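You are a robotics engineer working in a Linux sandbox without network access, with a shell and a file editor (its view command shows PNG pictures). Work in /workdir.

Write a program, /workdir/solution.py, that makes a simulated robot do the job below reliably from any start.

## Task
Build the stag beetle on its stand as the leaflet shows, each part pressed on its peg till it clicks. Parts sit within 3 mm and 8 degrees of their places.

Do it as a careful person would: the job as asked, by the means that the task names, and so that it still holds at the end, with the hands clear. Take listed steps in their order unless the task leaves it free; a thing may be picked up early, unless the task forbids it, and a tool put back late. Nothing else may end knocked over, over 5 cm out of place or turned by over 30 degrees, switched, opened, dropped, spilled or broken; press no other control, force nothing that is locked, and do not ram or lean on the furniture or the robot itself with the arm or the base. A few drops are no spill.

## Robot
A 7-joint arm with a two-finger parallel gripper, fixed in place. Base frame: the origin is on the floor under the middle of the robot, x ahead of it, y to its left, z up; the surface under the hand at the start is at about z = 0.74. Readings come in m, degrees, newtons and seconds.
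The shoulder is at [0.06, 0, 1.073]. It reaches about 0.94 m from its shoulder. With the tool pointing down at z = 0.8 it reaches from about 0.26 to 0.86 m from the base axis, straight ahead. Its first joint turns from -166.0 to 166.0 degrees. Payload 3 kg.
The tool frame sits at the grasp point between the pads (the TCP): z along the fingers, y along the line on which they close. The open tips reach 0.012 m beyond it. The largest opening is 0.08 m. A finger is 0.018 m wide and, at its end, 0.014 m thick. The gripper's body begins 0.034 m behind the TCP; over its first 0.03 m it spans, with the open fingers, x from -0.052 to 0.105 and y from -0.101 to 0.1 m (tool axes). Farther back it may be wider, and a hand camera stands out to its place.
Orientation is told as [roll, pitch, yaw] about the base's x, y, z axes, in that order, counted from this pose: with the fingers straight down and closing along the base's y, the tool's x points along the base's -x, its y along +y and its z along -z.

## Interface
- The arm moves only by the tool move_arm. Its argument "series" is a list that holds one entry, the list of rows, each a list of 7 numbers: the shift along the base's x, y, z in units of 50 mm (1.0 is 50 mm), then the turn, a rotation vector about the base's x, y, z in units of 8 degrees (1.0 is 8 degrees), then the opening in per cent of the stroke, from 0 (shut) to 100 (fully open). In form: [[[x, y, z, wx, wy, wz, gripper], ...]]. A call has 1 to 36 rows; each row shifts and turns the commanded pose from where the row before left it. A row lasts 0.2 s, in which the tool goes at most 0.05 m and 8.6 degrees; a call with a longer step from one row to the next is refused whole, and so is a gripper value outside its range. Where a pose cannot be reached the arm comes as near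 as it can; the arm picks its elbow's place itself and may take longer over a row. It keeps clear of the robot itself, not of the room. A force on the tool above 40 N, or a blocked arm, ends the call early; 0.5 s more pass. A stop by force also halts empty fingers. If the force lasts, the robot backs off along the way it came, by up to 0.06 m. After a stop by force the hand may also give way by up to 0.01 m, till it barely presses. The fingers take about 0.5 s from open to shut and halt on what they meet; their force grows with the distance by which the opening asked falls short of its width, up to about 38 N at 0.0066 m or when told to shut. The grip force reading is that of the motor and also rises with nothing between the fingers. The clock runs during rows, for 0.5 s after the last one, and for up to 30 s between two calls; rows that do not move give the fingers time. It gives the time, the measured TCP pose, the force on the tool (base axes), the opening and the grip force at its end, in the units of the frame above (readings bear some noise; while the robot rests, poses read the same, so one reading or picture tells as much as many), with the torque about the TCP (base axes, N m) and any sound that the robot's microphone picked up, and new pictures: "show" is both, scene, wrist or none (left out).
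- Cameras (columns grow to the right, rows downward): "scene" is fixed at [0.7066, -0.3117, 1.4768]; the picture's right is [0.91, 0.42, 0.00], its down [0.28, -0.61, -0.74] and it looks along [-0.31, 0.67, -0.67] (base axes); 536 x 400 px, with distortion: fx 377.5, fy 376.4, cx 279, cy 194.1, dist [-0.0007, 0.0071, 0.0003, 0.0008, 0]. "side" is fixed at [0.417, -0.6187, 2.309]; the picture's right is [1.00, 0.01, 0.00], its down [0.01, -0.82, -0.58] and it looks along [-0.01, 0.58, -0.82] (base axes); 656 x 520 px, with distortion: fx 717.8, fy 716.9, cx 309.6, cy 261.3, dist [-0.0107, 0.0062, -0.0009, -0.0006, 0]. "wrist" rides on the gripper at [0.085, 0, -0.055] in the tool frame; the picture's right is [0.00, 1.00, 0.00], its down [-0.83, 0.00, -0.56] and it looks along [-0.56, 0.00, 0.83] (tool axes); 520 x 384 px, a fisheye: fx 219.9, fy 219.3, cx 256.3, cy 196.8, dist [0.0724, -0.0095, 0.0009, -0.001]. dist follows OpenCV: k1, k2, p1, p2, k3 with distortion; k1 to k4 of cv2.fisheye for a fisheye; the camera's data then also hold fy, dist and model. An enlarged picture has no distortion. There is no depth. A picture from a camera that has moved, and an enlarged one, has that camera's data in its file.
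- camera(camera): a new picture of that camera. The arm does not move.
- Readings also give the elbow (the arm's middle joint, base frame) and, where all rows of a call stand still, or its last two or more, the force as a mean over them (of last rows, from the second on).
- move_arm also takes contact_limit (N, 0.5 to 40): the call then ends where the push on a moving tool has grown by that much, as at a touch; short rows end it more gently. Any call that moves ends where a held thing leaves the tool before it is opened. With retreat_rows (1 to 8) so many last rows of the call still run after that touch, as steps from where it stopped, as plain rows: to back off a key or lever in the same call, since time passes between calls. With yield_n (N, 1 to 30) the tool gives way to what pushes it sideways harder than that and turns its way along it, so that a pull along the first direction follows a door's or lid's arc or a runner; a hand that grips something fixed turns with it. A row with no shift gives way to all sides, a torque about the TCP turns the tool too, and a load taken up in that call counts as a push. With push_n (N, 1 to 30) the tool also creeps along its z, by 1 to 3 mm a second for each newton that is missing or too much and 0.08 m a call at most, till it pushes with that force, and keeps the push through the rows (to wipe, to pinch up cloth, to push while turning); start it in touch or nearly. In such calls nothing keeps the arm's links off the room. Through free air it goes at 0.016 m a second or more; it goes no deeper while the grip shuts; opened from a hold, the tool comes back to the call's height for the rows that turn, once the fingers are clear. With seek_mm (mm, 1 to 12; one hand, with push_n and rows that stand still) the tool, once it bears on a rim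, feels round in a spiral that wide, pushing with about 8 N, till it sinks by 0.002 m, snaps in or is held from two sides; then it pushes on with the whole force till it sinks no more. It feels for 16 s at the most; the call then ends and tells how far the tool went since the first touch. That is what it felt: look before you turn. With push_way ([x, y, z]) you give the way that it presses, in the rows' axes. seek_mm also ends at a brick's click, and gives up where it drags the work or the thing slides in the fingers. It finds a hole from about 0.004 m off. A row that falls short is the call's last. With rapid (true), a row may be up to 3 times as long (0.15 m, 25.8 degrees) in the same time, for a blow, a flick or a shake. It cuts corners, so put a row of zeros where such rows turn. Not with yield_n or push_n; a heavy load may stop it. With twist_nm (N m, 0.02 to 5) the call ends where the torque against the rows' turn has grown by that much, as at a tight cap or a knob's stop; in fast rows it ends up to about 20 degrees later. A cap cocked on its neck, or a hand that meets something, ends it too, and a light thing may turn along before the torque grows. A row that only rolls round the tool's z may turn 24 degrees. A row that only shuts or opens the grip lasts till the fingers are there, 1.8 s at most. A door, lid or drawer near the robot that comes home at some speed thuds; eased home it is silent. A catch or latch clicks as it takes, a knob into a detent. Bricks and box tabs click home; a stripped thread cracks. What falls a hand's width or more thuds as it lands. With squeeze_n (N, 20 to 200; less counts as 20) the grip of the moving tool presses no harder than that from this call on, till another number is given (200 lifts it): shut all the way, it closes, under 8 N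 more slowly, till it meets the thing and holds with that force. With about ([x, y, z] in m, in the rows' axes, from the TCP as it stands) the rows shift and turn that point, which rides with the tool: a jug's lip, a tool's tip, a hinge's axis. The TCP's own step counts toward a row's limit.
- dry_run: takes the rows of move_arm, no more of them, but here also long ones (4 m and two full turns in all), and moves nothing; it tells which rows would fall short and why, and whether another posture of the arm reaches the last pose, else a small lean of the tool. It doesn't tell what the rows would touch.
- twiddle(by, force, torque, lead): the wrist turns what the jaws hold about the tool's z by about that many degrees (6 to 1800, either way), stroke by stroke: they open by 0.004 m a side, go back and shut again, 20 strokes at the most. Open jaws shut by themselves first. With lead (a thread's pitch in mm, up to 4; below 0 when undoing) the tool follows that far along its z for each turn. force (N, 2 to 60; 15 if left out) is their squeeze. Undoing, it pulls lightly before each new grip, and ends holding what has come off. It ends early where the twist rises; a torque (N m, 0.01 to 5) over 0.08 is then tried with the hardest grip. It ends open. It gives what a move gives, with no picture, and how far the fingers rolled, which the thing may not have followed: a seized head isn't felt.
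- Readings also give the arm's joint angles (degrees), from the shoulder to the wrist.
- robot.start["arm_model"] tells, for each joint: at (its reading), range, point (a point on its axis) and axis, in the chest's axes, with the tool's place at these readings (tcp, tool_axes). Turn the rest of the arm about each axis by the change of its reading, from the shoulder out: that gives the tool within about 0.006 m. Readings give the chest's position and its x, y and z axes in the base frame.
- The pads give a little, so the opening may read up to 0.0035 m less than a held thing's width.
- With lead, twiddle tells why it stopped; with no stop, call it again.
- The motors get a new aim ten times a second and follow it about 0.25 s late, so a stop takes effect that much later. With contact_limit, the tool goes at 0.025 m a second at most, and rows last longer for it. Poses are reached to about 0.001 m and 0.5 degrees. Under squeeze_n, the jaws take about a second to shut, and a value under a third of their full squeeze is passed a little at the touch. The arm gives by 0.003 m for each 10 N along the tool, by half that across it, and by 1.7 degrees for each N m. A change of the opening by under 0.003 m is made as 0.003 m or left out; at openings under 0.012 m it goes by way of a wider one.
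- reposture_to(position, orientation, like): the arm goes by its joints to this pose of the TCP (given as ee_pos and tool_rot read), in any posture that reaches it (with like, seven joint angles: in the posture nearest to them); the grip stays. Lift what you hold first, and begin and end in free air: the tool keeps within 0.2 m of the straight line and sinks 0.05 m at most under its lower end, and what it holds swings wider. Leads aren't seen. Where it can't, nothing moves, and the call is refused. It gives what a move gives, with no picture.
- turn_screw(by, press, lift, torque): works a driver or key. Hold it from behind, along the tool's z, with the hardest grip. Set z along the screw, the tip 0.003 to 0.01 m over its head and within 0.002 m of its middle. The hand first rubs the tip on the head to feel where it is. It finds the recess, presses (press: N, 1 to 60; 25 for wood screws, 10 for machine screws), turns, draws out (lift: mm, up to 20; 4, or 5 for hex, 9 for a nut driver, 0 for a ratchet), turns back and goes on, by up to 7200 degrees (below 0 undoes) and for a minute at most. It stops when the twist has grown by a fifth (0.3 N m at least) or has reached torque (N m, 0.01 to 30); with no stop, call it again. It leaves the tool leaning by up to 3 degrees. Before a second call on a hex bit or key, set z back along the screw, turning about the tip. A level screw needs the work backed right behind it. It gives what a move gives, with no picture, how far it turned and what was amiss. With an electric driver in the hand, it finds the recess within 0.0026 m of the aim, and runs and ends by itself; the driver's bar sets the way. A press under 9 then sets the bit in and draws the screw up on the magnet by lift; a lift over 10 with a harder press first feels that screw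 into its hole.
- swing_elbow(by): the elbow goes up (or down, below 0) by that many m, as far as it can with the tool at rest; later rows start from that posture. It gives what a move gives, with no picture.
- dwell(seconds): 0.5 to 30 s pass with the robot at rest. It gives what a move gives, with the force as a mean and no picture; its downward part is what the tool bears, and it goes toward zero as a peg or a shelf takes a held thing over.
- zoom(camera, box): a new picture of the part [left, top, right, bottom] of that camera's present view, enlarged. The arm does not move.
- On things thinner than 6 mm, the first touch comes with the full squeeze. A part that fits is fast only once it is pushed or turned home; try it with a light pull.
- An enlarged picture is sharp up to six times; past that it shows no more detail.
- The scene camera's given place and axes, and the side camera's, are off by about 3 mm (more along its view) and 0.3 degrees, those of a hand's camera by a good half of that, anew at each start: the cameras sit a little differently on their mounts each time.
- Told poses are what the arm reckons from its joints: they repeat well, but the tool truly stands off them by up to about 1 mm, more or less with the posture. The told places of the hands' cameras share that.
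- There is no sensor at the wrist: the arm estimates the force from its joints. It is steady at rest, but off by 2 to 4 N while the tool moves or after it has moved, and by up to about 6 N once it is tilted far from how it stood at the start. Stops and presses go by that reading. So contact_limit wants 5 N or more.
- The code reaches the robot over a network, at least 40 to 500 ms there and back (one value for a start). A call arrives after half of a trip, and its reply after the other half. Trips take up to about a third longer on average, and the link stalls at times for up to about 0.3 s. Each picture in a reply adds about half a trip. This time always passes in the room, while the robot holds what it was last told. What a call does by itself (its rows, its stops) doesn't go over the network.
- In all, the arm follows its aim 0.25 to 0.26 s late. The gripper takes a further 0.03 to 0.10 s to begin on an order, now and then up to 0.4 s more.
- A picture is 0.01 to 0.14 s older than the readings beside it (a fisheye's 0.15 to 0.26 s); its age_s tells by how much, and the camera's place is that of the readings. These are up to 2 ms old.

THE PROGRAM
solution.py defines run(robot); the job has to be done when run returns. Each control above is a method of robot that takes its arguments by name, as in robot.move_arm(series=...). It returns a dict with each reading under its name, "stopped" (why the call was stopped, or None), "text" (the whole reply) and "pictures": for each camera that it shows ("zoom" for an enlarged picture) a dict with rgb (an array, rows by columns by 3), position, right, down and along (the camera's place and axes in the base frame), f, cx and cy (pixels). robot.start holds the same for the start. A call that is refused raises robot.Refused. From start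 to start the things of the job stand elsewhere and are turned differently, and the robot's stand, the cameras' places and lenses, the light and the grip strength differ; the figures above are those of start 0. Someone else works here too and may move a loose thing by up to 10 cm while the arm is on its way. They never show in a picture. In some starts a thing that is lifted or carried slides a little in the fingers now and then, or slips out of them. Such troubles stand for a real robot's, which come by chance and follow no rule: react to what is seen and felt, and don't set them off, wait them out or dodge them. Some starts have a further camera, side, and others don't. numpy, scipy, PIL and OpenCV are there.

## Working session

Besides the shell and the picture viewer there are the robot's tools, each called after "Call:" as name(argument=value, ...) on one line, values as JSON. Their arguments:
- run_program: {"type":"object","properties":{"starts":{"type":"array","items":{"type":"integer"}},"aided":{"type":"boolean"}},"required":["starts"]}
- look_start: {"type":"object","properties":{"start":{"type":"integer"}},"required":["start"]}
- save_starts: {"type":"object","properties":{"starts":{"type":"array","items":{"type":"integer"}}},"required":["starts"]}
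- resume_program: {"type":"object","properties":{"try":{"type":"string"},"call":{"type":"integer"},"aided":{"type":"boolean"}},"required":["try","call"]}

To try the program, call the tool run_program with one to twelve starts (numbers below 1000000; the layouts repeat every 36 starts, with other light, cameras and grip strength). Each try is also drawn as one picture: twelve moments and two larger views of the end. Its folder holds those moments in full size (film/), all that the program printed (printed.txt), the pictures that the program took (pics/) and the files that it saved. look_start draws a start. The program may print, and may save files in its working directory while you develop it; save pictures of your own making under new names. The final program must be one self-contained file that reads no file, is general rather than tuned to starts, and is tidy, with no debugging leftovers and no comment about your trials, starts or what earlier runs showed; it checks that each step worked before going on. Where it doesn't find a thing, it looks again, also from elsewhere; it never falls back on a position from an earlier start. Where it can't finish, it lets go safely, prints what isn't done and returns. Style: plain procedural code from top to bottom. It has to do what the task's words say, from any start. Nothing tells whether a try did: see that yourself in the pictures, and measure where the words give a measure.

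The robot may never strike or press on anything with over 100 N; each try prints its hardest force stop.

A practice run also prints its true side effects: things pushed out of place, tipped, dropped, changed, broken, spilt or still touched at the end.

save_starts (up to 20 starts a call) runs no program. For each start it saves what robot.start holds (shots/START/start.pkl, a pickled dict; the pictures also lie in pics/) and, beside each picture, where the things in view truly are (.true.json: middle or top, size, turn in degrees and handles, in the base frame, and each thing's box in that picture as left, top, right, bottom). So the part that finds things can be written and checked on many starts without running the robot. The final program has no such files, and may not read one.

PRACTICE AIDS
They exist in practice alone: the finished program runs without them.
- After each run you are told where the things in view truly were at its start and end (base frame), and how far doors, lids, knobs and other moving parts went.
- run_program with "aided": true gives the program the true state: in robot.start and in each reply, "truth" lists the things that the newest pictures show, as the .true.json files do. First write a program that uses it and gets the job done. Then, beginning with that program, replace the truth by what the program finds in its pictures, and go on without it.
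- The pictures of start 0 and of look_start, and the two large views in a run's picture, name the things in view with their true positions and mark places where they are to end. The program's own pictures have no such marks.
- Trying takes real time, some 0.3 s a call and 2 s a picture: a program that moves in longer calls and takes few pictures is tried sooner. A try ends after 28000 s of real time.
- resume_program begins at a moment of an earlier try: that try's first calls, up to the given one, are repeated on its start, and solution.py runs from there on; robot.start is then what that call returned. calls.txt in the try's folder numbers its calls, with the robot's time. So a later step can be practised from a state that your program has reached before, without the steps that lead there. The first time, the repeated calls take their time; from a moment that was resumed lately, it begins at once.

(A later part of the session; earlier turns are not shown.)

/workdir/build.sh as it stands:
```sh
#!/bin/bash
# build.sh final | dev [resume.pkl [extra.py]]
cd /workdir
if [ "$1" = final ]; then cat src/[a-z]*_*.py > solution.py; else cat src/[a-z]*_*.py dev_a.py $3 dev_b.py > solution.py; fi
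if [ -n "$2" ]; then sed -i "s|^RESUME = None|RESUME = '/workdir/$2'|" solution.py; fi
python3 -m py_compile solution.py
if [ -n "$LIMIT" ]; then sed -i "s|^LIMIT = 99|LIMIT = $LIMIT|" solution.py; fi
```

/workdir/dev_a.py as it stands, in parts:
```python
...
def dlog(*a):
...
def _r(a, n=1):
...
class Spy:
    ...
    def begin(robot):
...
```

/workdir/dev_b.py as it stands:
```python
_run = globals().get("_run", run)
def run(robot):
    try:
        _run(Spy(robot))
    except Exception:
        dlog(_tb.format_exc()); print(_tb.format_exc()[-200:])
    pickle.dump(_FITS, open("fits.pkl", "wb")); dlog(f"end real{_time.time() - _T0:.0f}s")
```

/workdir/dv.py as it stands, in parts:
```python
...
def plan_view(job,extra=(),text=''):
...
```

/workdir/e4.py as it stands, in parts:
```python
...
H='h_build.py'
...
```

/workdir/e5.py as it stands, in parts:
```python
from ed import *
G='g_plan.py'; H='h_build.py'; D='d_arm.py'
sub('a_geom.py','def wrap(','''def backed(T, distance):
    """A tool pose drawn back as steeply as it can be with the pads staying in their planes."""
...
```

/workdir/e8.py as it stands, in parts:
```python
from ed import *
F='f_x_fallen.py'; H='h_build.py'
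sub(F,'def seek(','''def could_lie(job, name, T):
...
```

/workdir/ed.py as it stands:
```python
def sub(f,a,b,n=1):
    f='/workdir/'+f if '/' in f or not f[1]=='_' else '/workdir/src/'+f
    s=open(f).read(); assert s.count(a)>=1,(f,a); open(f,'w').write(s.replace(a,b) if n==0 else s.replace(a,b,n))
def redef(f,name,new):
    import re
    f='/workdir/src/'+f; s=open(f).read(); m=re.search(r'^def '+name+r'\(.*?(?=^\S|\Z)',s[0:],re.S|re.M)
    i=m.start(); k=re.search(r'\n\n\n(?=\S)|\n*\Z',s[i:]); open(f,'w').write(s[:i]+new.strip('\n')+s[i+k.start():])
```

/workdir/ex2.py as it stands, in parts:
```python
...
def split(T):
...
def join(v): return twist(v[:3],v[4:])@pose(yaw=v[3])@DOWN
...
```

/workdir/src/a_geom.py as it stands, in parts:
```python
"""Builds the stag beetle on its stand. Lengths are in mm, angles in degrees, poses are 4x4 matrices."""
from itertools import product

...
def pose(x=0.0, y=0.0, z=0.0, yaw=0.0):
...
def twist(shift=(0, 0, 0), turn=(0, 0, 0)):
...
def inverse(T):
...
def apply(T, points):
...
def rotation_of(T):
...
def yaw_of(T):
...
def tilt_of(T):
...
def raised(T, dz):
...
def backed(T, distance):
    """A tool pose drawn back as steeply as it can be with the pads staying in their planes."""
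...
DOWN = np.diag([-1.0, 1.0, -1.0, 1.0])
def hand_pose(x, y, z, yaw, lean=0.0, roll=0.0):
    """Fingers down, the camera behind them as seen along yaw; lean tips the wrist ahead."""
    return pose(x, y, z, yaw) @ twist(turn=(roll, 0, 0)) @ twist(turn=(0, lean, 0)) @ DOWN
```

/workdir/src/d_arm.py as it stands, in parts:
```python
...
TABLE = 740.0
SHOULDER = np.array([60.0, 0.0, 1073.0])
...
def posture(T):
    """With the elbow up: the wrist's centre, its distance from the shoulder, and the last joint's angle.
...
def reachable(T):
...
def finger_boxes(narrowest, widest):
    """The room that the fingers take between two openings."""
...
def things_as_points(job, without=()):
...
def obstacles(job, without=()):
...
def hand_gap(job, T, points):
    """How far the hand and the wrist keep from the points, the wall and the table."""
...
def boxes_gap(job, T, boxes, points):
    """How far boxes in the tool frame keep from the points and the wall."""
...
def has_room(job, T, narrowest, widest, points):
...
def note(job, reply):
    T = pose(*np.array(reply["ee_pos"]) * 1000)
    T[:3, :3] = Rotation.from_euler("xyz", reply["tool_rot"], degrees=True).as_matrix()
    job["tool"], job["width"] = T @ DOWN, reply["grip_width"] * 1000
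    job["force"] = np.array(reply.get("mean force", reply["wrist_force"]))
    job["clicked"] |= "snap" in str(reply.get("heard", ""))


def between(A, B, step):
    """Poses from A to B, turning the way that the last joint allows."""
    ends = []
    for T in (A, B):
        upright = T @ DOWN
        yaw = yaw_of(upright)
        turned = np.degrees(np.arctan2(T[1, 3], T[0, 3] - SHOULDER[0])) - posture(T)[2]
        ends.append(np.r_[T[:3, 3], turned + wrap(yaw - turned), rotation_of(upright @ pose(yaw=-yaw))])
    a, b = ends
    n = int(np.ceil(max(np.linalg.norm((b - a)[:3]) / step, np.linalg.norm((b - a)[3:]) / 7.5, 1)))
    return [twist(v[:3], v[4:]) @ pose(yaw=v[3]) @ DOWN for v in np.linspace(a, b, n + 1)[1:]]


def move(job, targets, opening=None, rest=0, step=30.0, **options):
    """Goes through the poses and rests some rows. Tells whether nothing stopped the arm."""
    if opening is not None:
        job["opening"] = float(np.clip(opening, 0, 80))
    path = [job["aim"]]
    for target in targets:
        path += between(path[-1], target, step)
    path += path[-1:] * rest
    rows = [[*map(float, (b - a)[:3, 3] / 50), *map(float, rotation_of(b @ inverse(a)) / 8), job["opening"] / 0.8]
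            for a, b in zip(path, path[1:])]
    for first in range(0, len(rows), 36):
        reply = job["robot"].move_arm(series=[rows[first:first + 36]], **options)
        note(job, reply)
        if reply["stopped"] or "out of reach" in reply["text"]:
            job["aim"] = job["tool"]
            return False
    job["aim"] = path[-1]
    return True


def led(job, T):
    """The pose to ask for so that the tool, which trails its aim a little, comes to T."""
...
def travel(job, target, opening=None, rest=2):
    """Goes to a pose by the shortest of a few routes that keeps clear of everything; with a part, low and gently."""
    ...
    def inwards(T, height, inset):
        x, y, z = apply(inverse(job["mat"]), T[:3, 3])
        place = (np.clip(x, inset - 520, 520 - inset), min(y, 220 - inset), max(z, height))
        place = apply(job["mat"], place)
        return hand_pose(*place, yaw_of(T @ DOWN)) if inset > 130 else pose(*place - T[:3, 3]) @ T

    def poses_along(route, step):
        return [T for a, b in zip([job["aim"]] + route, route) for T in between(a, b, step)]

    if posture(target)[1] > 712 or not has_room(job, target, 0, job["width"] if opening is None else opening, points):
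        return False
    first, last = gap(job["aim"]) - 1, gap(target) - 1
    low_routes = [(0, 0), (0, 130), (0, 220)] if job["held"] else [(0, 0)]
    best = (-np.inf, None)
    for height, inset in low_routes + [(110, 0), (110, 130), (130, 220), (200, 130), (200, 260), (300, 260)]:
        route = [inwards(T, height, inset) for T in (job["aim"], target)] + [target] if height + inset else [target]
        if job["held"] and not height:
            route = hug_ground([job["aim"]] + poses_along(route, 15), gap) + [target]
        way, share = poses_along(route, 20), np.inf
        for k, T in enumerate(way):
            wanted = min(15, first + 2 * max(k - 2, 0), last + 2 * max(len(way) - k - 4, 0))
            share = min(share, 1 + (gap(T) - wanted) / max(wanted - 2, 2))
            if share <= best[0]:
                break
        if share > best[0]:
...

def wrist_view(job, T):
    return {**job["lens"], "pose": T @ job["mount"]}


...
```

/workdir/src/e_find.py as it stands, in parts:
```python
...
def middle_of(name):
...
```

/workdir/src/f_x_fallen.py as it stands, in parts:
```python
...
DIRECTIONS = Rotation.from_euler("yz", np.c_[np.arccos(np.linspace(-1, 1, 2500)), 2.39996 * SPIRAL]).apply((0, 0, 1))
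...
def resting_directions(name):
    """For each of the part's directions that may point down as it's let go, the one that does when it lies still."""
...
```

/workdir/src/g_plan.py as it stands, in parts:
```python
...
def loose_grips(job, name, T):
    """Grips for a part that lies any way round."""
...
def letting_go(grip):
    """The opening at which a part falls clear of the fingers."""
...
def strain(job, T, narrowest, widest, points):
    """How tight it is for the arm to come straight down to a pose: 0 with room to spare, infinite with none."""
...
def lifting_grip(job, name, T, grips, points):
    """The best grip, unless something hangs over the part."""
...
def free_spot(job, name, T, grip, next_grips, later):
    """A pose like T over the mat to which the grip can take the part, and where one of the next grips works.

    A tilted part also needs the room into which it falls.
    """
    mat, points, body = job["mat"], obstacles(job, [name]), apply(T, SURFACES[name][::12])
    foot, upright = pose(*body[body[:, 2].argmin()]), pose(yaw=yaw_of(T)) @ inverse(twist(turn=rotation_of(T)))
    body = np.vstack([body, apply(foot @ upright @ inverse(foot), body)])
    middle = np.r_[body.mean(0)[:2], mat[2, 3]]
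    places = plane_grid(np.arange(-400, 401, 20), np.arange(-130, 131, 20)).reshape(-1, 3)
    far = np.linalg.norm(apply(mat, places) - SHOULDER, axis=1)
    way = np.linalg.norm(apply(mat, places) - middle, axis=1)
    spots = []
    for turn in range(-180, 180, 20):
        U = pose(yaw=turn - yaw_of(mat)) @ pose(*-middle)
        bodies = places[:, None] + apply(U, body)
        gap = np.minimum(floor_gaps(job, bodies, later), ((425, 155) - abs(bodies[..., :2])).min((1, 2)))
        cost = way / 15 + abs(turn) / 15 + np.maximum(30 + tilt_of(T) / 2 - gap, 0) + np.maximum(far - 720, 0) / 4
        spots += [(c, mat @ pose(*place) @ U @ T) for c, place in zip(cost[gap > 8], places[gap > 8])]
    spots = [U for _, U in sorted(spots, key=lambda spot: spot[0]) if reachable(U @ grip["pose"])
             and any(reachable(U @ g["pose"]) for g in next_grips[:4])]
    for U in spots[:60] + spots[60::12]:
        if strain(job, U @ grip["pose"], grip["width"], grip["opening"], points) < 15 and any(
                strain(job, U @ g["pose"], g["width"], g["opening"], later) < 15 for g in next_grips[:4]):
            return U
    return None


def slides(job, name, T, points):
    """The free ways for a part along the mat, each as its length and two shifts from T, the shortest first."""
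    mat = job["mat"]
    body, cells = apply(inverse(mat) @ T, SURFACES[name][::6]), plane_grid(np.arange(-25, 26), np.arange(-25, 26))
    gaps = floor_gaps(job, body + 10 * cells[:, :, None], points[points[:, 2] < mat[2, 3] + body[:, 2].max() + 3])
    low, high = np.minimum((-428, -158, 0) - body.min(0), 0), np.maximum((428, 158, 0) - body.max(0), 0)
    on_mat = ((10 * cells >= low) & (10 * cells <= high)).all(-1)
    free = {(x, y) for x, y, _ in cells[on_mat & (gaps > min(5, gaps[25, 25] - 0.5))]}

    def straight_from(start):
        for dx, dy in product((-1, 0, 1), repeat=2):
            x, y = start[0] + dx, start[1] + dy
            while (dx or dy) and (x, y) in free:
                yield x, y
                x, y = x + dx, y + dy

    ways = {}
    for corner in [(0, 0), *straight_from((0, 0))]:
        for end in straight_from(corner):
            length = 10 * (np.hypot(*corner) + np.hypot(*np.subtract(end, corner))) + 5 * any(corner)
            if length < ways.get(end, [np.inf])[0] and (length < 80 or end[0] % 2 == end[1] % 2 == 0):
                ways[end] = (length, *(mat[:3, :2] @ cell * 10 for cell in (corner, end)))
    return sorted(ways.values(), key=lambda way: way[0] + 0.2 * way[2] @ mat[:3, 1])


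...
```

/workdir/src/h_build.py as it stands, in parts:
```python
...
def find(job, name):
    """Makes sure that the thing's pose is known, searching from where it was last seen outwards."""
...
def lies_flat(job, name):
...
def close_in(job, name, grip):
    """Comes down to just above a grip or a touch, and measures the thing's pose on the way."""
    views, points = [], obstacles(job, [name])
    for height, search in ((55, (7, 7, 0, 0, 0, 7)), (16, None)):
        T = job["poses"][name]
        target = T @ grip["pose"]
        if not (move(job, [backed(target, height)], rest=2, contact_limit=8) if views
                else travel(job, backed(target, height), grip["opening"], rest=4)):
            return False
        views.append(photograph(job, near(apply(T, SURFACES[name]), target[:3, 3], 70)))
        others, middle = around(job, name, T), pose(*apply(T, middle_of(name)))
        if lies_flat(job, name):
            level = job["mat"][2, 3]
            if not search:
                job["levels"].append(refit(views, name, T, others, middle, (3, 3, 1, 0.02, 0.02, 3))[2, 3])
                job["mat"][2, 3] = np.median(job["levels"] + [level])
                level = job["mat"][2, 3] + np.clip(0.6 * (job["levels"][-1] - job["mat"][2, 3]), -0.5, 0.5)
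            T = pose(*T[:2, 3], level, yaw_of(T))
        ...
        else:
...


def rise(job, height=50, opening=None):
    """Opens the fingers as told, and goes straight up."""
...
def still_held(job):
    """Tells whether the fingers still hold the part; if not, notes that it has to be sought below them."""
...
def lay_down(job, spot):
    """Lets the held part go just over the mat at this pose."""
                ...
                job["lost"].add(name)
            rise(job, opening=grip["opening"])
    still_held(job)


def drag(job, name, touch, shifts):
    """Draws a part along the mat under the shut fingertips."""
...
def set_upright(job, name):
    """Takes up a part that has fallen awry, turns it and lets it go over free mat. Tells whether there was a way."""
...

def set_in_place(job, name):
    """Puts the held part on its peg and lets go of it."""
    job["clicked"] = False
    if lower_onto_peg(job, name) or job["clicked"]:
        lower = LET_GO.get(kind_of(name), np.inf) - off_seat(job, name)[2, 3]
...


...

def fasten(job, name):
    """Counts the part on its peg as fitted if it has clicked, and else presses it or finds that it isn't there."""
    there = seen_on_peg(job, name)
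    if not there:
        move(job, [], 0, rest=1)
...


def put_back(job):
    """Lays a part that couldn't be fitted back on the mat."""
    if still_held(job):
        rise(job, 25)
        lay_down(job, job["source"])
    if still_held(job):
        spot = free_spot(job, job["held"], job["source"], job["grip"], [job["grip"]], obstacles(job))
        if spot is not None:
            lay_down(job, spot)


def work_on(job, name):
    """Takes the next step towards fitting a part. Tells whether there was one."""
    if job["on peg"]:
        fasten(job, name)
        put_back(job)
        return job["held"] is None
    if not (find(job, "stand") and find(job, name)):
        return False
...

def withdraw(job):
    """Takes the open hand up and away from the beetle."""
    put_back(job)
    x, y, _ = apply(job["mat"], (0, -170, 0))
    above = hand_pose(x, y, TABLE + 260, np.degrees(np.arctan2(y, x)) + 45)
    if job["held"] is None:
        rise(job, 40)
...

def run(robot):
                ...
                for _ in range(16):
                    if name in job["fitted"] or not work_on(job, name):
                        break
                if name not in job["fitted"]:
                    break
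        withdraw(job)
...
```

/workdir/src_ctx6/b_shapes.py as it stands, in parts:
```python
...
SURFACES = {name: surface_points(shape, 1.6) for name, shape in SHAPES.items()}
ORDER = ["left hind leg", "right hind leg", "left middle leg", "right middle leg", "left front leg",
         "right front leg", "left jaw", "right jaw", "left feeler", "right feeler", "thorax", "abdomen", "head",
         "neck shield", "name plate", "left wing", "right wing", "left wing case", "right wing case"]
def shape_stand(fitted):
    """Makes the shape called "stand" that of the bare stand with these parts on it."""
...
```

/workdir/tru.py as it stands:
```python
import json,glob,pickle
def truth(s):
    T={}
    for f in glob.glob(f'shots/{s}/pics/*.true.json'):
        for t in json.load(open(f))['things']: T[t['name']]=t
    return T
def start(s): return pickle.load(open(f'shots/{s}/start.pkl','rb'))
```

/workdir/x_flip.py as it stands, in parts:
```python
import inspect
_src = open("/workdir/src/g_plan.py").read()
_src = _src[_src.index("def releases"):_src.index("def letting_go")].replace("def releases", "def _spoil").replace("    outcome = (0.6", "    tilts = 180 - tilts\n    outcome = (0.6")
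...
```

```bash
cd /workdir && cat t29.py; echo ------; cat t21.py; ls runs/033_start63/*.pkl | head -5; ls runs/033_start63/*.pkl | wc -l
```

```text
# righting plans for saved fallen states
exec(open('dv.py').read())
def lr(H):
    U=H@DOWN; y=U[:3,1]; yaw=np.degrees(np.arctan2(-y[0],y[1])); roll=np.degrees(np.arcsin(y[2])); L=twist(turn=(-roll,0,0))@pose(yaw=-yaw)@U
    return round(rotation_of(L)[1]),round(roll)
def pick_up(job,name,grip): job['grip']=grip; return True
def lay_down(job,spot):
    g=job['grip']; name=g['key'][0]; T=job['poses'][name]; d=resting_directions(name)[(DIRECTIONS@-spot[2,:3]).argmax()]
    print(f"   w{g['width']:.0f} at{(g['pose']@pose(z=6))[:3,3].round().tolist()} grip{lr(T@g['pose'])} release{lr(spot@g['pose'])} tilt {tilt_of(spot):.0f} -> {np.degrees(np.arccos(-d[2])):.0f} drop {apply(spot,SURFACES[name])[:,2].min()-740:.0f} tcp {(spot@g['pose'])[2,3]-740:.0f} cost {g['cost']:.0f} moved {np.linalg.norm((spot-T)[:2,3]):.0f}")
if __name__=='__main__':
  for f in sorted(glob.glob('fallen_*.pkl')):
    name,job=pickle.load(open(f,'rb')); shape_stand(job['fitted']); t=time.time(); print(name,round(tilt_of(job['poses'][name])),len(pinch_lines(name)),len(loose_grips(job,name,job['poses'][name])),end='')
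    if not set_upright(job,name): print(' NO WAY')
  name,job=pickle.load(open('fallen_035_8.pkl','rb')); shape_stand(job['fitted']); P=job['poses'].pop(name)
  for name in ORDER[:10:2]+ORDER[10:16]+[ORDER[17]]:
    U,c=np.unique(resting_directions(name),axis=0,return_counts=True); keep=job['poses'].pop(name,None)
    for u in U[(c>120)&(U[:,2]>-.95)]:
        R=np.eye(4); R[:3,:3]=Rotation.align_vectors([(0,0,-1)],[u])[0].as_matrix(); B=apply(R,SURFACES[name])
        job['poses'][name]=pose(*apply(job['mat'],(-230,-20,0)))@pose(*-B.mean(0)[:2],-B[:,2].min())@R
        print(name,round(tilt_of(R)),u.round(1),len(loose_grips(job,name,job['poses'][name])),end='')
        if not set_upright(job,name): print(' NO WAY')
        del job['poses'][name]
------
# state at planner failures -> fails.pkl
src=open('t14.py').read().replace("            if n in job['poses']:\n","            if n in job['poses']:\n                pickle.dump((job,n),open(f'fail{s}.pkl','wb'))\n")
exec(src)
runs/033_start63/fits.pkl
runs/033_start63/job100.pkl
runs/033_start63/job109.pkl
runs/033_start63/job127.pkl
runs/033_start63/job135.pkl
60
```

```bash
cd /workdir && python3 tr.py runs/037_start3 200 222 | cut -c1-170; python3 tr.py runs/037_start3 160 170 | cut -c1-170
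```

```text
#200  rise<back_off r2 t517 p[686,210.7,824.7] F[0,1,1] w40.0
#201  travel<look_at r8 t519 p[678.4,277.9,946.2] F[-0,-1,1] w40.0 q[-102,-69,101,83,49,81,-89]
#203  travel<look_over r7 t523 p[558,276.8,945.6] F[-0,-1,1] w40.0 q[-78,-66,94,110,51,76,-92]
  TRAVEL FAILED
  TRAVEL FAILED
#205  travel<look_over r7 t526 p[679,218.6,946.4] F[0,-1,-1] w40.0 q[-101,-68,100,91,50,77,-95]
  seek neck shield 0.90 at[678,217,753] tilt165 truth(678,215,753,92,172)
  look_over lost []
  HOLD FAILED
  take_hold: neck shield (0, 1, 0.0) lean157 cost86 at[357, 84, 14]
#207  travel<close_in r10 t550 p[697.1,219.9,823.9] F[1,-1,1] w32.9 q[-128,-64,123,82,73,86,-109]
#209  close_in<take_hold r4 c8 t554 p[685.5,217.3,785.8] F[1,-1,1] w32.9
#211  take_hold<pick_up r6 c8 t556 p[682.7,217.4,771] F[1,-1,2] w32.9
#212  take_hold<pick_up r1 t558 p[682.7,217.4,771] F[1,-1,2] w25.1 [neck shield (678,215,754,92,167)]
#213  pick_up<set_upright r2 t559 p[682.4,217.4,782.8] F[1,-0,1] w25.1 [neck shield (678,216,766,92,167)]
  tumble w24 from(-23,16) to(90,0) tilt67
#214  travel<lay_down r36 t573 p[308.1,452.9,824.2] F[0,-1,0] w25.1 q[-51,-47,115,128,64,48,-146] [neck shield (316,451,808,166,158)]
#215  travel<lay_down r32 t579 p[156.6,595.7,787.9] F[-1,0,1] w25.1 q[-53,-45,140,123,10,8,-120] OUTOFREACH [neck shield (170,603,778,-151,131)]
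  TRAVEL FAILED
#216  rise<put_back r1 t580 p[157.3,595.3,812.4] F[0,-0,0] w25.1 [neck shield (170,602,802,-151,131)]
  tumble w24 from(-23,16) to(-23,16) tilt164
#217  travel<lay_down r36 t586 p[300.1,490.4,795.7] F[-1,0,0] w25.1 q[-103,-28,164,136,-28,-6,-84] OUTOFREACH [neck shield (312,494,783,167,141)]
  TRAVEL FAILED
  tumble w24 from(-23,16) to(-23,16) tilt164
#218  travel<lay_down r36 t590 p[302.4,488.4,795.4] F[-0,0,1] w25.1 q[-104,-28,163,136,-36,-5,-77] OUTOFREACH [neck shield (314,492,782,167,141)]
  TRAVEL FAILED
#219  travel<look_at r22 t595 p[310.2,528.9,937.8] F[0,-0,-1] w25.1 q[-70,-18,138,124,-22,36,-88] [neck shield (325,528,927,176,132)]
#221  travel<look_over r26 t603 p[302.6,409.6,938.5] F[-1,0,-0] w25.1 q[-43,5,106,144,-51,38,-71] [neck shield (317,408,928,176,132)]
#161  take_hold<pick_up r6 c8 t393 p[725.8,206.5,759.8] F[0,1,1] w69.1
#162  take_hold<pick_up r1 t396 p[725.8,206.7,759.6] F[0,1,2] w59.7
#163  pick_up<set_upright r2 t397 p[725.7,206,771.6] F[1,1,-1] w59.7 [neck shield (728,207,766,-65,0)]
  tumble w60 from(-23,0) to(50,0) tilt73
#164  travel<lay_down r24 t404 p[673.2,226.6,779.7] F[-1,-2,-1] w59.4 q[-89,-86,119,109,74,12,-153] [neck shield (677,225,773,68,72)]
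#165  lay_down<set_upright r1 c6 t405 p[674.2,225.1,768.4] F[-0,-2,0] w59.4 [neck shield (678,223,762,69,73)]
#166  lay_down<set_upright r5 c6 t407 p[673.8,225.5,766.2] F[-1,-2,1] w59.4 CONTACT5 [neck shield (678,224,759,69,73)]
#167  rise<lay_down r1 t408 p[673.8,225.5,766.2] F[-1,-2,1] w79.9 [neck shield (670,224,756,70,107)]
#168  rise<lay_down r2 t410 p[673.7,225.2,816.2] F[-2,-0,-0] w79.9
#169  travel<look_at r7 t412 p[632.1,245.1,936.9] F[-1,-2,1] w79.9 q[-81,-60,102,118,59,41,-161]
```

```bash
cd /workdir
cat > x_post.py <<'EOF'


def _run(robot):
    job = begin(robot); _J["job"] = job
    def show(tag, r): dlog(tag, _r(r["joint angles"], 0), _r(np.array(r["ee_pos"]) * 1e3, 0), _r(r["tool_rot"], 0), r["t"], r["text"][:160].replace("\n", " | "))
    def home(az, r=470, h=260): return hand_pose(r * np.cos(np.radians(az)), r * np.sin(np.radians(az)), TABLE + h, az + 45)
    for az, like in ((50, [-110, -10, 160, 130, 0, 50, -45]), (50, [50, 0, 0, 130, 0, 50, -45]), (20, [150, -10, -130, 130, 0, 50, -45]), (20, [20, 0, 0, 130, 0, 50, -45]), (80, [-50, -20, 130, 130, 0, 50, -45]), (80, [80, 0, 0, 130, 0, 50, -45])):
        dlog(travel(job, home(az)))
        T = job["tool"]
        try:
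            r = robot.reposture_to(position=(T[:3, 3] / 1000).tolist(), orientation=Rotation.from_matrix((T @ DOWN)[:3, :3]).as_euler("xyz", degrees=True).tolist(), like=like)
            note(job, r); job["aim"] = job["tool"]; show("repost", r)
        except robot.Refused as e:
            dlog("refused", e)
    r = robot._r.dry_run(series=[[[0, 0, -2, 0, 0, 0, 100], [0, 0, 0, 11, 0, 0, 100], [8, 8, 0, 0, 0, 0, 100]]])
    dlog(r.keys(), r["text"])
    r = robot._r.dry_run(series=[[[0, 0, -2, 0, 0, 0, 100]]])
    dlog(r.keys(), r["text"])
EOF
./build.sh dev "" x_post.py
```

```text
(no output)
```

Call:
run_program(starts=[3], aided=true)

```text
start 3: the program ran to its end; ended at 48 s after 14 calls; force stops 0; side effects: none; picture: runs/038_start3/film.png
truly, at the start (base frame, m): beetle stand middle [0.33, 0.394, 0.762], turned -45.0 degrees; beetle abdomen middle [0.606, 0.102, 0.751], turned 141.0 degrees; beetle thorax middle [0.134, 0.815, 0.759], turned 28.0 degrees; neck shield middle [0.729, 0.207, 0.754], turned -65.0 degrees; beetle head middle [0.048, 0.659, 0.752], turned 167.0 degrees; name plate middle [0.576, -0.001, 0.747], turned 119.0 degrees; left front leg middle [0.28, 0.509, 0.746], turned -37.0 degrees; left middle leg middle [0.103, 0.486, 0.746], turned -47.0 degrees; left hind leg middle [0.192, 0.422, 0.746], turned 136.0 degrees; left jaw middle [0.271, 0.615, 0.746], turned -38.0 degrees; left feeler middle [0.167, 0.53, 0.746], turned -63.0 degrees; left wing middle [0.38, 0.584, 0.745], turned -46.0 degrees; left wing case middle [0.219, 0.739, 0.748], turned -152.0 degrees; right front leg middle [0.479, 0.344, 0.746], turned -54.0 degrees; right middle leg middle [0.47, 0.185, 0.746], turned -33.0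 degrees; right hind leg middle [0.401, 0.223, 0.746], turned -9.0 degrees
truly, at the end (base frame, m): beetle stand middle [0.33, 0.394, 0.762], turned -45.0 degrees; beetle abdomen middle [0.606, 0.102, 0.751], turned 141.0 degrees; beetle thorax middle [0.134, 0.815, 0.759], turned 28.0 degrees; neck shield middle [0.729, 0.207, 0.754], turned -65.0 degrees; beetle head middle [0.048, 0.659, 0.752], turned 167.0 degrees; name plate middle [0.576, -0.001, 0.747], turned 119.0 degrees; left front leg middle [0.28, 0.509, 0.746], turned -37.0 degrees; left middle leg middle [0.103, 0.486, 0.746], turned -47.0 degrees; left hind leg middle [0.192, 0.422, 0.746], turned 136.0 degrees; left jaw middle [0.271, 0.615, 0.746], turned -38.0 degrees; left feeler middle [0.167, 0.53, 0.746], turned -63.0 degrees; left wing middle [0.38, 0.584, 0.745], turned -46.0 degrees; left wing case middle [0.219, 0.739, 0.748], turned -152.0 degrees; right front leg middle [0.479, 0.344, 0.746], turned -54.0 degrees; right middle leg middle [0.47, 0.185, 0.746], turned -33.0 degrees; right hind leg middle [0.401, 0.223, 0.746], turned -9.0 degrees
```

```bash
cd /workdir && cut -c1-420 runs/038_start3/trace.txt
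```

```text
#1  travel<_run r15 t5 p[302.2,359.7,1000.0] F[1.0,-0.0,1.0] w79.9 q[49,-14,6,145,2,48,-40]
True
#2 reposture_to _run t10 p[302.5,359.5,1000.1] F[-1.0,-0.0,-0.0] w79.9
repost [-98.0, 16.0, 154.0, 145.0, -9.0, 49.0, -32.0] [302.0, 360.0, 1000.0] [-0.0, 0.0, 95.0] 10.2 t: 10.2 | ee_pos: [0.3025, 0.3595, 1.0001] | tool_rot: [-0.1, 0.1, 94.9] | wrist_force: [-0.9, -0.1, -0.1] | torque: [0.17, 0.01, -0.23] | grip_width: 0.0799 | grasp_force:
#3  travel<_run r3 t12 p[301.9,360.5,999.6] F[-1.0,-0.0,0.0] w79.9 q[-97,15,154,145,-9,49,-31]
True
#4 reposture_to _run t18 p[301.8,360.5,999.4] F[0.0,0.0,-0.0] w79.9
repost [57.0, -14.0, -1.0, 146.0, -1.0, 48.0, -38.0] [302.0, 360.0, 999.0] [-0.0, 0.0, 95.0] 17.6 t: 17.6 | ee_pos: [0.3018, 0.3605, 0.9994] | tool_rot: [-0.4, 0.2, 94.7] | wrist_force: [0.4, 0.1, -0.5] | torque: [0.12, 0.07, -0.2] | grip_width: 0.0799 | grasp_force: 0.
#5  travel<_run r11 t21 p[441.0,160.5,1000.2] F[-0.0,1.0,0.0] w79.9 q[37,-18,-15,148,-5,49,-38]
True
#6 reposture_to _run t25 p[441.1,160.6,1000.2] F[1.0,-2.0,-0.0] w79.9
repost [147.0, 30.0, -125.0, 147.0, 30.0, 55.0, -65.0] [441.0, 161.0, 1000.0] [0.0, -0.0, 65.0] 25.2 t: 25.2 | ee_pos: [0.4411, 0.1606, 1.0002] | tool_rot: [0.4, -0.2, 64.9] | wrist_force: [0.6, -1.7, -0.4] | torque: [0.18, 0.13, -0.13] | grip_width: 0.0799 | grasp_force: 
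#7  travel<_run r3 t27 p[442.0,160.6,1000.2] F[0.0,-1.0,-0.0] w79.9 q[145,30,-123,147,31,55,-66]
True
#8 reposture_to _run t32 p[442.3,160.3,1000.1] F[-1.0,0.0,-0.0] w79.9
repost [22.0, -17.0, 1.0, 149.0, 0.0, 49.0, -43.0] [442.0, 160.0, 1000.0] [0.0, 0.0, 65.0] 31.6 t: 31.6 | ee_pos: [0.4423, 0.1603, 1.0001] | tool_rot: [0.2, 0.2, 65.2] | wrist_force: [-0.7, 0.2, -0.2] | torque: [-0.16, 0.08, -0.18] | grip_width: 0.0799 | grasp_force: 
#9  travel<_run r18 t36 p[82.0,462.8,1000.4] F[1.0,-0.0,1.0] w79.9 q[55,-10,31,140,7,48,-43]
True
#10 reposture_to _run t40 p[82.5,462.4,1000.4] F[0.0,-1.0,-0.0] w79.9
repost [-50.0, 12.0, 138.0, 140.0, -11.0, 49.0, -30.0] [82.0, 462.0, 1000.0] [0.0, -0.0, 125.0] 40.5 t: 40.5 | ee_pos: [0.0825, 0.4624, 1.0004] | tool_rot: [0.0, -0.2, 124.9] | wrist_force: [0.1, -0.6, -0.5] | torque: [-0.01, 0.03, -0.1] | grip_width: 0.0799 | grasp_force:
#11  travel<_run r3 t42 p[81.1,463.1,1000.5] F[1.0,-0.0,-1.0] w79.9 q[-49,12,137,140,-10,49,-29]
True
#12 reposture_to _run t47 p[80.8,462.8,1000.8] F[1.0,-1.0,-1.0] w79.9
repost [86.0, -9.0, 1.0, 140.0, 0.0, 49.0, -37.0] [81.0, 463.0, 1001.0] [-0.0, 0.0, 125.0] 47.2 t: 47.2 | ee_pos: [0.0808, 0.4628, 1.0008] | tool_rot: [-0.2, 0.0, 124.6] | wrist_force: [1.2, -0.9, -0.8] | torque: [0.1, 0.17, -0.09] | grip_width: 0.0799 | grasp_force: 
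dict_keys(['stopped', 'text', 'would fall short', 'truth', 'pictures']) would fall short: row 2, 3 (row 2: joint 6 at its end (1 is at the shoulder); short by 0.0 m and 48.0 degrees; no clear posture reaches the last pose from here)
dict_keys(['stopped', 'text', 'every row is in reach', 'truth', 'pictures']) every row is in reach
end real22s
```

```bash
cd /workdir && cp -r src src_ctx7 && cat > /tmp/e1.py <<'EOF'
import sys; sys.path.insert(0,'/workdir')
from ed import *
sub('a_geom.py','from itertools import product','from contextlib import suppress\nfrom itertools import product')
sub('a_geom.py','''    return pose(x, y, z, yaw) @ twist(turn=(roll, 0, 0)) @ twist(turn=(0, lean, 0)) @ DOWN
''','''    return pose(x, y, z, yaw) @ twist(turn=(roll, 0, 0)) @ twist(turn=(0, lean, 0)) @ DOWN


def fingers_down(T):
    return hand_pose(*T[:3, 3], yaw_of(T @ DOWN))
''')
sub('d_arm.py','''    job["tool"], job["width"] = T @ DOWN, reply["grip_width"] * 1000
''','''    job["tool"], job["width"], job["joints"] = T @ DOWN, reply["grip_width"] * 1000, reply["joint angles"]
''')
sub('d_arm.py','''        place = (np.clip(x, inset - 520, 520 - inset), min(y, 220 - inset), max(z, height))
        place = apply(job["mat"], place)
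        return hand_pose(*place, yaw_of(T @ DOWN)) if inset > 130 else pose(*place - T[:3, 3]) @ T
''','''        place = apply(job["mat"], (np.clip(x, inset - 520, 520 - inset), min(y, 220 - inset), max(z, height)))
        return pose(*place - T[:3, 3]) @ (fingers_down(T) if inset > 130 else T)
''')
sub('d_arm.py','''    best = (-np.inf, None)
    for height, inset in low_routes + [(110, 0), (110, 130), (130, 220), (200, 130), (200, 260), (300, 260)]:
        route = [inwards(T, height, inset) for T in (job["aim"], target)] + [target] if height + inset else [target]
''','''    ends = [fingers_down(raised(T, 40)) if tilt_of(T @ DOWN) > 52 else T for T in (job["aim"], target)]
    best = (-np.inf, None)
    for height, inset in low_routes + [(110, 0), (110, 130), (130, 220), (200, 130), (200, 260), (300, 260)]:
        route = [ends[0], *(inwards(T, height, inset) for T in ends if height + inset), ends[1], target]
''')
sub('d_arm.py','''    n = int(np.ceil(max(np.linalg.norm((b - a)[:3]) / step, np.linalg.norm((b - a)[3:]) / 7.5, 1)))
''','''    n = int(np.ceil(max(np.linalg.norm((b - a)[:3]) / step, np.linalg.norm((b - a)[3:]) / 7.5)))
''')
sub('d_arm.py','''    path += path[-1:] * rest
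''','''    path += path[-1:] * max(rest, len(path) == 1)
''')
sub('d_arm.py','''def wrist_view(job, T):''','''def home_pose(job):
    """A pose high over the front of the mat."""
    heading = np.degrees(np.arctan2(job["mat"][1, 3], job["mat"][0, 3]))
    return pose(yaw=heading) @ hand_pose(460, 0, TABLE + 260, 45)


def straighten_arm(job):
    """Brings the elbow back into the plane of the arm if it has strayed far out of it."""
    home = home_pose(job)
    if abs(job["joints"][2]) > 65 and (travel(job, home) or travel(job, home)):
        yaw = float(yaw_of(home @ DOWN))
        with suppress(job["robot"].Refused):
            note(job, job["robot"].reposture_to(position=(home[:3, 3] / 1000).tolist(), orientation=[0, 0, yaw],
                                                like=[yaw - 45, 0, 0, 140, 0, 50, -45]))
            job["aim"] = job["tool"]


def wrist_view(job, T):''')
sub('d_arm.py','''    mat = job["mat"]
    yaw = yaw_of(job["aim"] @ DOWN) if yaw is None else yaw
''','''    straighten_arm(job)
    mat, yaw = job["mat"], yaw_of(job["aim"] @ DOWN) if yaw is None else yaw
''')
sub('h_build.py','''    views, points = [], obstacles(job, [name])
    for height, search in''','''    straighten_arm(job)
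    views, points = [], obstacles(job, [name])
    for height, search in''')
sub('h_build.py','''            rise(job, opening=grip["opening"])
    still_held(job)
''','''            rise(job, opening=grip["opening"])
            if tilt_of(target @ DOWN) > 52:
                travel(job, fingers_down(job["aim"]), 80)
    still_held(job)
''')
sub('g_plan.py','''        cost = way / 15 + abs(turn) / 15 + np.maximum(30 + tilt_of(T) / 2 - gap, 0) + np.maximum(far - 720, 0) / 4
        spots += [(c, mat @ pose(*place) @ U @ T) for c, place in zip(cost[gap > 8], places[gap > 8])]
    spots = [U for _, U in sorted(spots, key=lambda spot: spot[0]) if reachable(U @ grip["pose"])
             and any(reachable(U @ g["pose"]) for g in next_grips[:4])]
''','''        outwards = (apply(mat, places) - SHOULDER)[:, :2] @ (mat @ U @ T @ grip["pose"])[:2, 2] / far
        cost = way / 15 + abs(turn) / 15 + np.maximum(30 + tilt_of(T) / 2 - gap, 0) + np.maximum(far - 720, 0) / 4
        cost += 60 * np.maximum(outwards - 0.3, 0)
        roomy = gap > 8 + tilt_of(T) / 4
        spots += [(c, mat @ pose(*place) @ U @ T) for c, place in zip(cost[roomy], places[roomy])]
    spots = [U for _, U in sorted(spots, key=lambda spot: spot[0])
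             if reachable(U @ grip["pose"]) and reachable(fingers_down(raised(U @ grip["pose"], 60)))
             and any(reachable(U @ g["pose"]) for g in next_grips[:4])]
''')
redef('h_build.py','put_back','''
def put_back(job):
    """Empties the hand: where the part came from, else on free mat, else on whatever is below."""
    if still_held(job):
        rise(job, 25)
        lay_down(job, job["source"])
    if still_held(job):
        spot = free_spot(job, job["held"], job["source"], job["grip"], [job["grip"]], obstacles(job))
        if spot is not None:
            lay_down(job, spot)
    if still_held(job):
        name, T = job["held"], job["tool"] @ job["in hand"]
        height = apply(T, SURFACES[name])[:, 2].min() - job["mat"][2, 3]
        move(job, [raised(job["aim"], 1 - height)], step=5, contact_limit=6)
        job["poses"][name], job["held"] = raised(T, -height), None
        job["lost"].add(name)
        rise(job, opening=letting_go(job["grip"]))
''')
sub('h_build.py','''        fasten(job, name)
        put_back(job)
        return job["held"] is None
''','''        fasten(job, name)
        return True
''')
sub('h_build.py','''            put_back(job)
            return job["held"] is None and (find(job, part) or part != name)
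''','''            put_back(job)
            return find(job, part) or part != name
''')
sub('h_build.py','''        set_in_place(job, name)
    put_back(job)
    return job["held"] is None
''','''        set_in_place(job, name)
    return True
''')
redef('h_build.py','withdraw','''
def withdraw(job):
    """Takes the open hand up and away from the beetle."""
    rise(job, 40)
    travel(job, home_pose(job), 80)
''')
sub('h_build.py','''                    if name in job["fitted"] or not work_on(job, name):
                        break
''','''                    if name in job["fitted"] or not work_on(job, name):
                        break
                    put_back(job)
''')
EOF
python3 /tmp/e1.py && cat t14.py
```

```text
exec(open('t12.py').read().split("if __name__")[0])
# planner simulation with ideal handling
LINE=[]
def take_hold(job,name,grip): job['tool']=job['aim']=job['poses'][name]@grip['pose']; return True
def move(job,targets,*a,**k):
    if targets: job['tool']=job['aim']=targets[-1]
    return True
def pick_up(job,name,grip):
    T=job['poses'][name]; c=grip['cost']+strain(job,T@grip['pose'],grip['width'],grip['opening'],obstacles(job,[name]))
    if c>38: LINE.append(f'{short(name)} c{c:.0f}')
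    job['held']=name; job['grip']=grip; job['source']=job['poses'].pop(name); return True
def lay_down(job,spot): LINE.append(short(job['held'])+' st'); job['poses'][job['held']]=spot; job['held']=None
def drag(job,name,touch,sh): LINE.append(f"{short(name)} dr{np.linalg.norm(sh[0]):.0f}+{np.linalg.norm(sh[1]-sh[0]):.0f}/{touch['cost']:.0f}"); job['poses'][name]=pose(*sh[1])@job['poses'][name]
def set_in_place(job,name):
    if kind_of(name) in LET_GO:
        seat=job['poses']['stand']@SEATS[name]; t=best_grip(job,name,seat,touches_of(name,TOUCHES[kind_of(name)][:1]),obstacles(job))
        if not t or t['cost']>13: LINE.append(f"{short(name)} press {t and t['cost']}")
    job['held']=None; job['fitted'].append(name); shape_stand(job['fitted']); return True
def find(job,name): return name in job['poses']
for s,job in worlds():
    if len(sys.argv)>1 and str(s) not in sys.argv[1:]: continue
    t=time.time(); job.update({"on peg":None,"misses":0},failed=[],lost=set(),pulled=0.,fitted=[],held=None); shape_stand([]); LINE.clear(); mat=job['mat']; pulled=0
    for n in ORDER:
        for _ in range(10):
            ok=n in job['fitted'] or work_on(job,n)
            if abs(job['pulled']-pulled)>1: pulled=job['pulled']; LINE.append(f'pull {pulled:.0f} at {short(n)}')
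            if not ok or n in job['fitted']: break
        if n not in job['fitted']:
            if n in job['poses']:
                T=job['poses'].pop(n); LINE.append(f"FAIL {short(n)} {len(placing_grips(job,n,job['poses']['stand'],obstacles(job)))} {apply(inverse(mat)@T,middle_of(n))[:2].round()} {yaw_of(inverse(mat)@T):.0f} d{np.linalg.norm((apply(T,middle_of(n))-SHOULDER)[:2]):.0f}")
            job['fitted'].append(n); shape_stand(job['fitted'])
    print(s,f'{time.time()-t:.0f}s',' | '.join(LINE),flush=True)
```

```bash
cd /workdir && cat > t30.py <<'EOF'
# righting simulation: real planning (travel too), ideal handling, quasi-static falls.  t30.py seed count
exec(open('dv.py').read())
def lr(H):
    U=H@DOWN; y=U[:3,1]; yaw=np.degrees(np.arctan2(-y[0],y[1])); roll=np.degrees(np.arcsin(y[2])); L=twist(turn=(-roll,0,0))@pose(yaw=-yaw)@U
    return round(rotation_of(L)[1]),round(roll)
LINE=[]
def move(job,targets,opening=None,*a,**k):
    if targets: job['tool']=job['aim']=targets[-1]
    if opening is not None: job['opening']=job['width']=opening
    return True
def take_hold(job,name,grip):
    T=job['poses'][name]@grip['pose']
    if not travel(job,backed(T,55),grip['opening']): LINE.append('NOAPPROACH'); job['failed'].append(grip['key']); return False
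    job['tool']=job['aim']=T; job['width']=grip['width']; return True
_tr=travel
def travel(job,*a,**k):
    ok=_tr(job,*a,**k)
    if not ok: LINE.append('TRAVELFAIL'+('H' if job['held'] else '')); pickle.dump((job,a),open('tfail.pkl','wb'))
    return ok
_ld=lay_down
def lay_down(job,spot):
    g=job['grip']; LINE.append(f"w{g['width']:.0f}{lr(job['source']@g['pose'])}>{lr(spot@g['pose'])}t{tilt_of(spot):.0f}d{np.linalg.norm((spot-job['source'])[:2,3]):.0f}".replace(' ','')); _ld(job,spot)
def rest(job,name,T):
    d=resting_directions(name)[(DIRECTIONS@-T[2,:3]).argmax()]; d=np.array([0,0,-1.]) if d[2]<-.97 else d
    R=np.eye(4); R[:3,:3]=Rotation.align_vectors([(0,0,-1)],[T[:3,:3]@d])[0].as_matrix(); m=pose(*apply(T,middle_of(name)))
    U=m@R@inverse(m)@T; return raised(U,job['mat'][2,3]-apply(U,SURFACES[name])[:,2].min())
if __name__=='__main__':
  rng=np.random.default_rng(int(sys.argv[1])); files=sorted(glob.glob('runs/03[23]_start*/job*.pkl'))
  for it in range(int(sys.argv[2])):
    f=files[rng.integers(len(files))]; job=pickle.load(open(f,'rb')); job.update(joints=[0]*7,failed=[],guesses={}); shape_stand(job['fitted'])
    left=[n for n in ORDER if n not in job['fitted']]; name=left[0]
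    if job['held'] or job['lost'] or job.get('on peg') or name not in job['poses']: continue
    c=apply(job['poses'].pop(name),middle_of(name)); pts=KDTree(obstacles(job)[:,:2])
    for k in range(300):
        R=np.eye(4); R[:3,:3]=Rotation.random(random_state=rng).as_matrix(); T=rest(job,name,pose(*c+rng.normal(0,10+k/4,3))@R@pose(*-middle_of(name)))
        B=apply(T,SURFACES[name])
        if tilt_of(T)>20 and pts.query(B[::5,:2])[0].min()>3 and (abs(apply(inverse(job['mat']),B)[:,:2])<(440,170)).all(): break
    else: continue
    job['poses'][name]=T; LINE.clear(); t=time.time(); job['tool']=job['aim']=home_pose(job); LINE.append(f"{tilt_of(T):.0f}"); t0=tilt_of(T)
    for k in range(6):
        if not set_upright(job,name): LINE.append('NOWAY'); pickle.dump((job,name),open(f'noway{sys.argv[1]}_{it}.pkl','wb')); break
        put_back(job); job['lost'].clear(); job['poses'][name]=T=rest(job,name,job['poses'][name]); LINE.append(f"={tilt_of(T):.0f}"); job['tool']=job['aim']=home_pose(job)
        if tilt_of(T)<5: break
    print(it,'ok ' if tilt_of(T)<5 else 'BAD',name,apply(inverse(job['mat']),c)[:2].round().astype(int).tolist(),f'{time.time()-t:.0f}s',' '.join(LINE),flush=True)
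EOF
(timeout 560 python3 t30.py 1 30 > /tmp/o1.txt 2>&1 &) ; timeout 560 python3 t30.py 2 30 > /tmp/o2.txt 2>&1; cut -c1-230 /tmp/o1.txt /tmp/o2.txt
```

```text
1 ok  left wing case [-286, 57] 3s 180 w39(-23,0)>(90,0)t67d161 TRAVELFAIL =0
2 ok  right wing case [320, 103] 5s 180 w38(-23,0)>(90,0)t67d205 TRAVELFAIL =0
3 ok  left jaw [-217, 33] 2s 99 w14(-23,1)>(50,0)t26d85 =0
4 ok  abdomen [200, 70] 5s 180 w46(-23,0)>(90,0)t67d371 =0
8 ok  right hind leg [160, -112] 2s 177 w11(-15,-3)>(90,0)t73d58 TRAVELFAIL =0
11 ok  head [-385, -7] 3s 180 w35(-23,0)>(90,0)t67d149 TRAVELFAIL =0
12 ok  thorax [-457, -93] 4s 156 w55(-23,0)>(90,0)t43d53 =0
13 ok  right wing [145, 40] 3s 174 w14(15,-5)>(100,20)t91d37 =0
16 BAD left front leg [-127, 103] 1s 171 NOWAY
17 ok  thorax [-467, -112] 4s 90 w55(44,0)>(-30,0)t16d63 =0
18 ok  left feeler [-271, 27] 1s 88 w11(30,-2)>(-10,-30)t60d52 =0
20 ok  left feeler [-271, 27] 2s 174 w14(-23,-1)>(80,-20)t72d86 =0
22 ok  neck shield [300, 170] 4s 180 w60(-30,0)>(100,-50)t66d183 =0
23 ok  right hind leg [148, -104] 2s 177 w11(-15,-3)>(90,0)t73d56 TRAVELFAIL =0
24 ok  neck shield [409, 56] 3s 115 w61(-23,1)>(70,0)t22d40 =0
26 ok  left jaw [-379, 63] 3s 173 w14(-23,-6)>(90,0)t63d174 =0
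28 ok  right feeler [374, -87] 3s 173 w14(-30,-4)>(90,10)t66d74 TRAVELFAIL =0
29 ok  left front leg [-168, 7] 3s 171 w14(0,-8)>(100,-30)t84d43 =0
```

```bash
cd /workdir && wc -l /tmp/o1.txt /tmp/o2.txt; sleep 20; cut -c1-230 /tmp/o1.txt; cat > /tmp/d.py <<'EOF'
exec(open('t30.py').read().split("if __name__")[0])
job,a=pickle.load(open('tfail.pkl','rb')); shape_stand(job['fitted']); target=a[0]
points = np.vstack([things_as_points(job, [job["held"]])[::4], job["room"]])
print(job['aim'].round(2), target.round(2), job['held'], has_room(job,target,0,80,points), posture(target)[1:])
for T in between(job['aim'],fingers_down(raised(job['aim'],40)),20): print(round(hand_gap(job,T,points)), round(boxes_gap(job,T,finger_boxes(0,80),points)), np.round(posture(T)[1:]))
EOF
python3 /tmp/d.py
```

```text
   4 /tmp/o1.txt
  16 /tmp/o2.txt
  20 total
1 ok  left wing case [-286, 57] 3s 180 w39(-23,0)>(90,0)t67d161 TRAVELFAIL =0
2 ok  right wing case [320, 103] 5s 180 w38(-23,0)>(90,0)t67d205 TRAVELFAIL =0
3 BAD right feeler [400, 191] 45s 173 w14(-23,4)>(90,0)t61d235 TRAVELFAILH w14(-23,4)>(-23,4)t173d0 =173 w5(-23,2)>(90,10)t61d162 TRAVELFAILH w5(-23,2)>(-23,2)t173d0 =173 w14(-23,4)>(90,0)t61d235 TRAVELFAILH w14(-23,4)>(-23,4)t173
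4 ok  name plate [396, 33] 2s 127 w64(-15,0)>(80,0)t32d110 =0
5 ok  neck shield [300, 170] 6s 115 w60(0,10)>(90,0)t25d183 =0
10 ok  left hind leg [-149, -100] 2s 177 w11(-15,3)>(100,30)t67d165 =0
11 ok  right front leg [160, 10] 3s 174 w6(-23,-2)>(90,-10)t72d45 TRAVELFAIL =0
13 ok  left wing case [-310, 133] 2s 180 w39(-23,0)>(90,0)t67d126 TRAVELFAIL =0
16 ok  thorax [-378, -90] 2s 124 w48(-23,2)>(50,0)t52d79 =0
17 ok  thorax [-457, -93] 3s 69 w55(-23,-1)>(40,0)t6d70 =0
20 ok  head [-384, 22] 2s 97 w24(44,7)>(-20,-30)t60d87 =0
22 BAD right middle leg [235, -98] 0s 108 NOWAY
25 ok  left jaw [-379, 63] 2s 173 w14(0,-6)>(100,0)t76d95 =0
[[ 0.0000e+00 -8.0000e-01  6.0000e-01  6.0668e+02]
 [-0.0000e+00 -6.0000e-01 -8.0000e-01  3.3050e+02]
 [ 1.0000e+00  0.0000e+00 -0.0000e+00  8.5292e+02]
 [ 0.0000e+00  0.0000e+00  0.0000e+00  1.0000e+00]] [[ 6.0000e-01 -8.0000e-01  0.0000e+00  6.0668e+02]
 [-8.0000e-01 -6.0000e-01  0.0000e+00  3.3050e+02]
 [ 0.0000e+00  0.0000e+00 -1.0000e+00  8.5292e+02]
 [ 0.0000e+00  0.0000e+00  0.0000e+00  1.0000e+00]] None False (np.float64(550.9761562249458), np.float64(-95.69159772578672))
20 1 [595. -56.]
24 5 [586. -58.]
28 9 [578. -59.]
35 12 [570. -61.]
35 13 [564. -64.]
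35 15 [558. -68.]
35 17 [554. -72.]
35 19 [551. -76.]
35 20 [549. -81.]
35 20 [548. -86.]
35 20 [549. -91.]
35 20 [551. -96.]
```

```bash
cd /workdir && cat > /tmp/e2.py <<'EOF'
import sys; sys.path.insert(0,'/workdir')
from ed import *
redef('h_build.py','lay_down','''
def lay_down(job, spot):
    """Lets the held part go just over the mat at this pose."""
    name, grip = job["held"], job["grip"]
    target = spot @ grip["pose"]
    lowest = apply(target @ job["in hand"], SURFACES[name])[:, 2].min() - job["mat"][2, 3]
    if travel(job, raised(target, 18 - min(lowest, 0))):
        if move(job, [raised(target, 6)], contact_limit=6):
            move(job, [led(job, raised(target, 0.5))], step=2, rest=1, contact_limit=6)
        if still_held(job):
            job["poses"][name], job["held"] = raised(spot, -lowest * (tilt_of(spot) > 1)), None
            if not lies_flat(job, name) or tilt_of(job["in hand"] @ grip["pose"]) > 12:
                job["lost"].add(name)
            rise(job, opening=grip["opening"])
            if tilt_of(target @ DOWN) > 52:
                travel(job, fingers_down(job["aim"]), 80)
    still_held(job)
''')
EOF
python3 /tmp/e2.py; cat > /tmp/d.py <<'EOF'
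exec(open('t30.py').read().split("if __name__")[0])
ims=[]
for f in sorted(glob.glob('noway*.pkl')):
    job,name=pickle.load(open(f,'rb')); shape_stand(job['fitted']); T=job['poses'][name]; points=obstacles(job,[name])
    G=loose_grips(job,name,T); print(f,name,round(tilt_of(T)),len(G),[ (round(g['width']),lr(T@g['pose']),strain(job,T@g['pose'],g['width'],g['opening'],points)) for g in G][:12], lifting_grip(job,name,T,G,points) is not None)
    ims.append(plan_view(job,[apply(T,SURFACES[name])+(0,0,100)],name)[:,250:1150])
cv2.imwrite('v/a.png',np.vstack(ims))
EOF
python3 /tmp/d.py
```

```text
noway1_22.pkl right middle leg 108 0 [] False
noway1_28.pkl right front leg 64 0 [] False
noway1_29.pkl left hind leg 108 0 [] False
noway2_16.pkl left front leg 171 35 [(14, (0, -8), inf), (14, (15, -8), inf), (14, (30, -8), inf), (14, (44, -8), inf), (14, (-30, 8), inf), (14, (-23, 8), inf), (14, (-15, 8), inf), (14, (0, 8), inf), (14, (44, 8), inf), (6, (-30, 6), inf), (6, (-23, 6), inf), (6, (-15, 6), inf)] False
```

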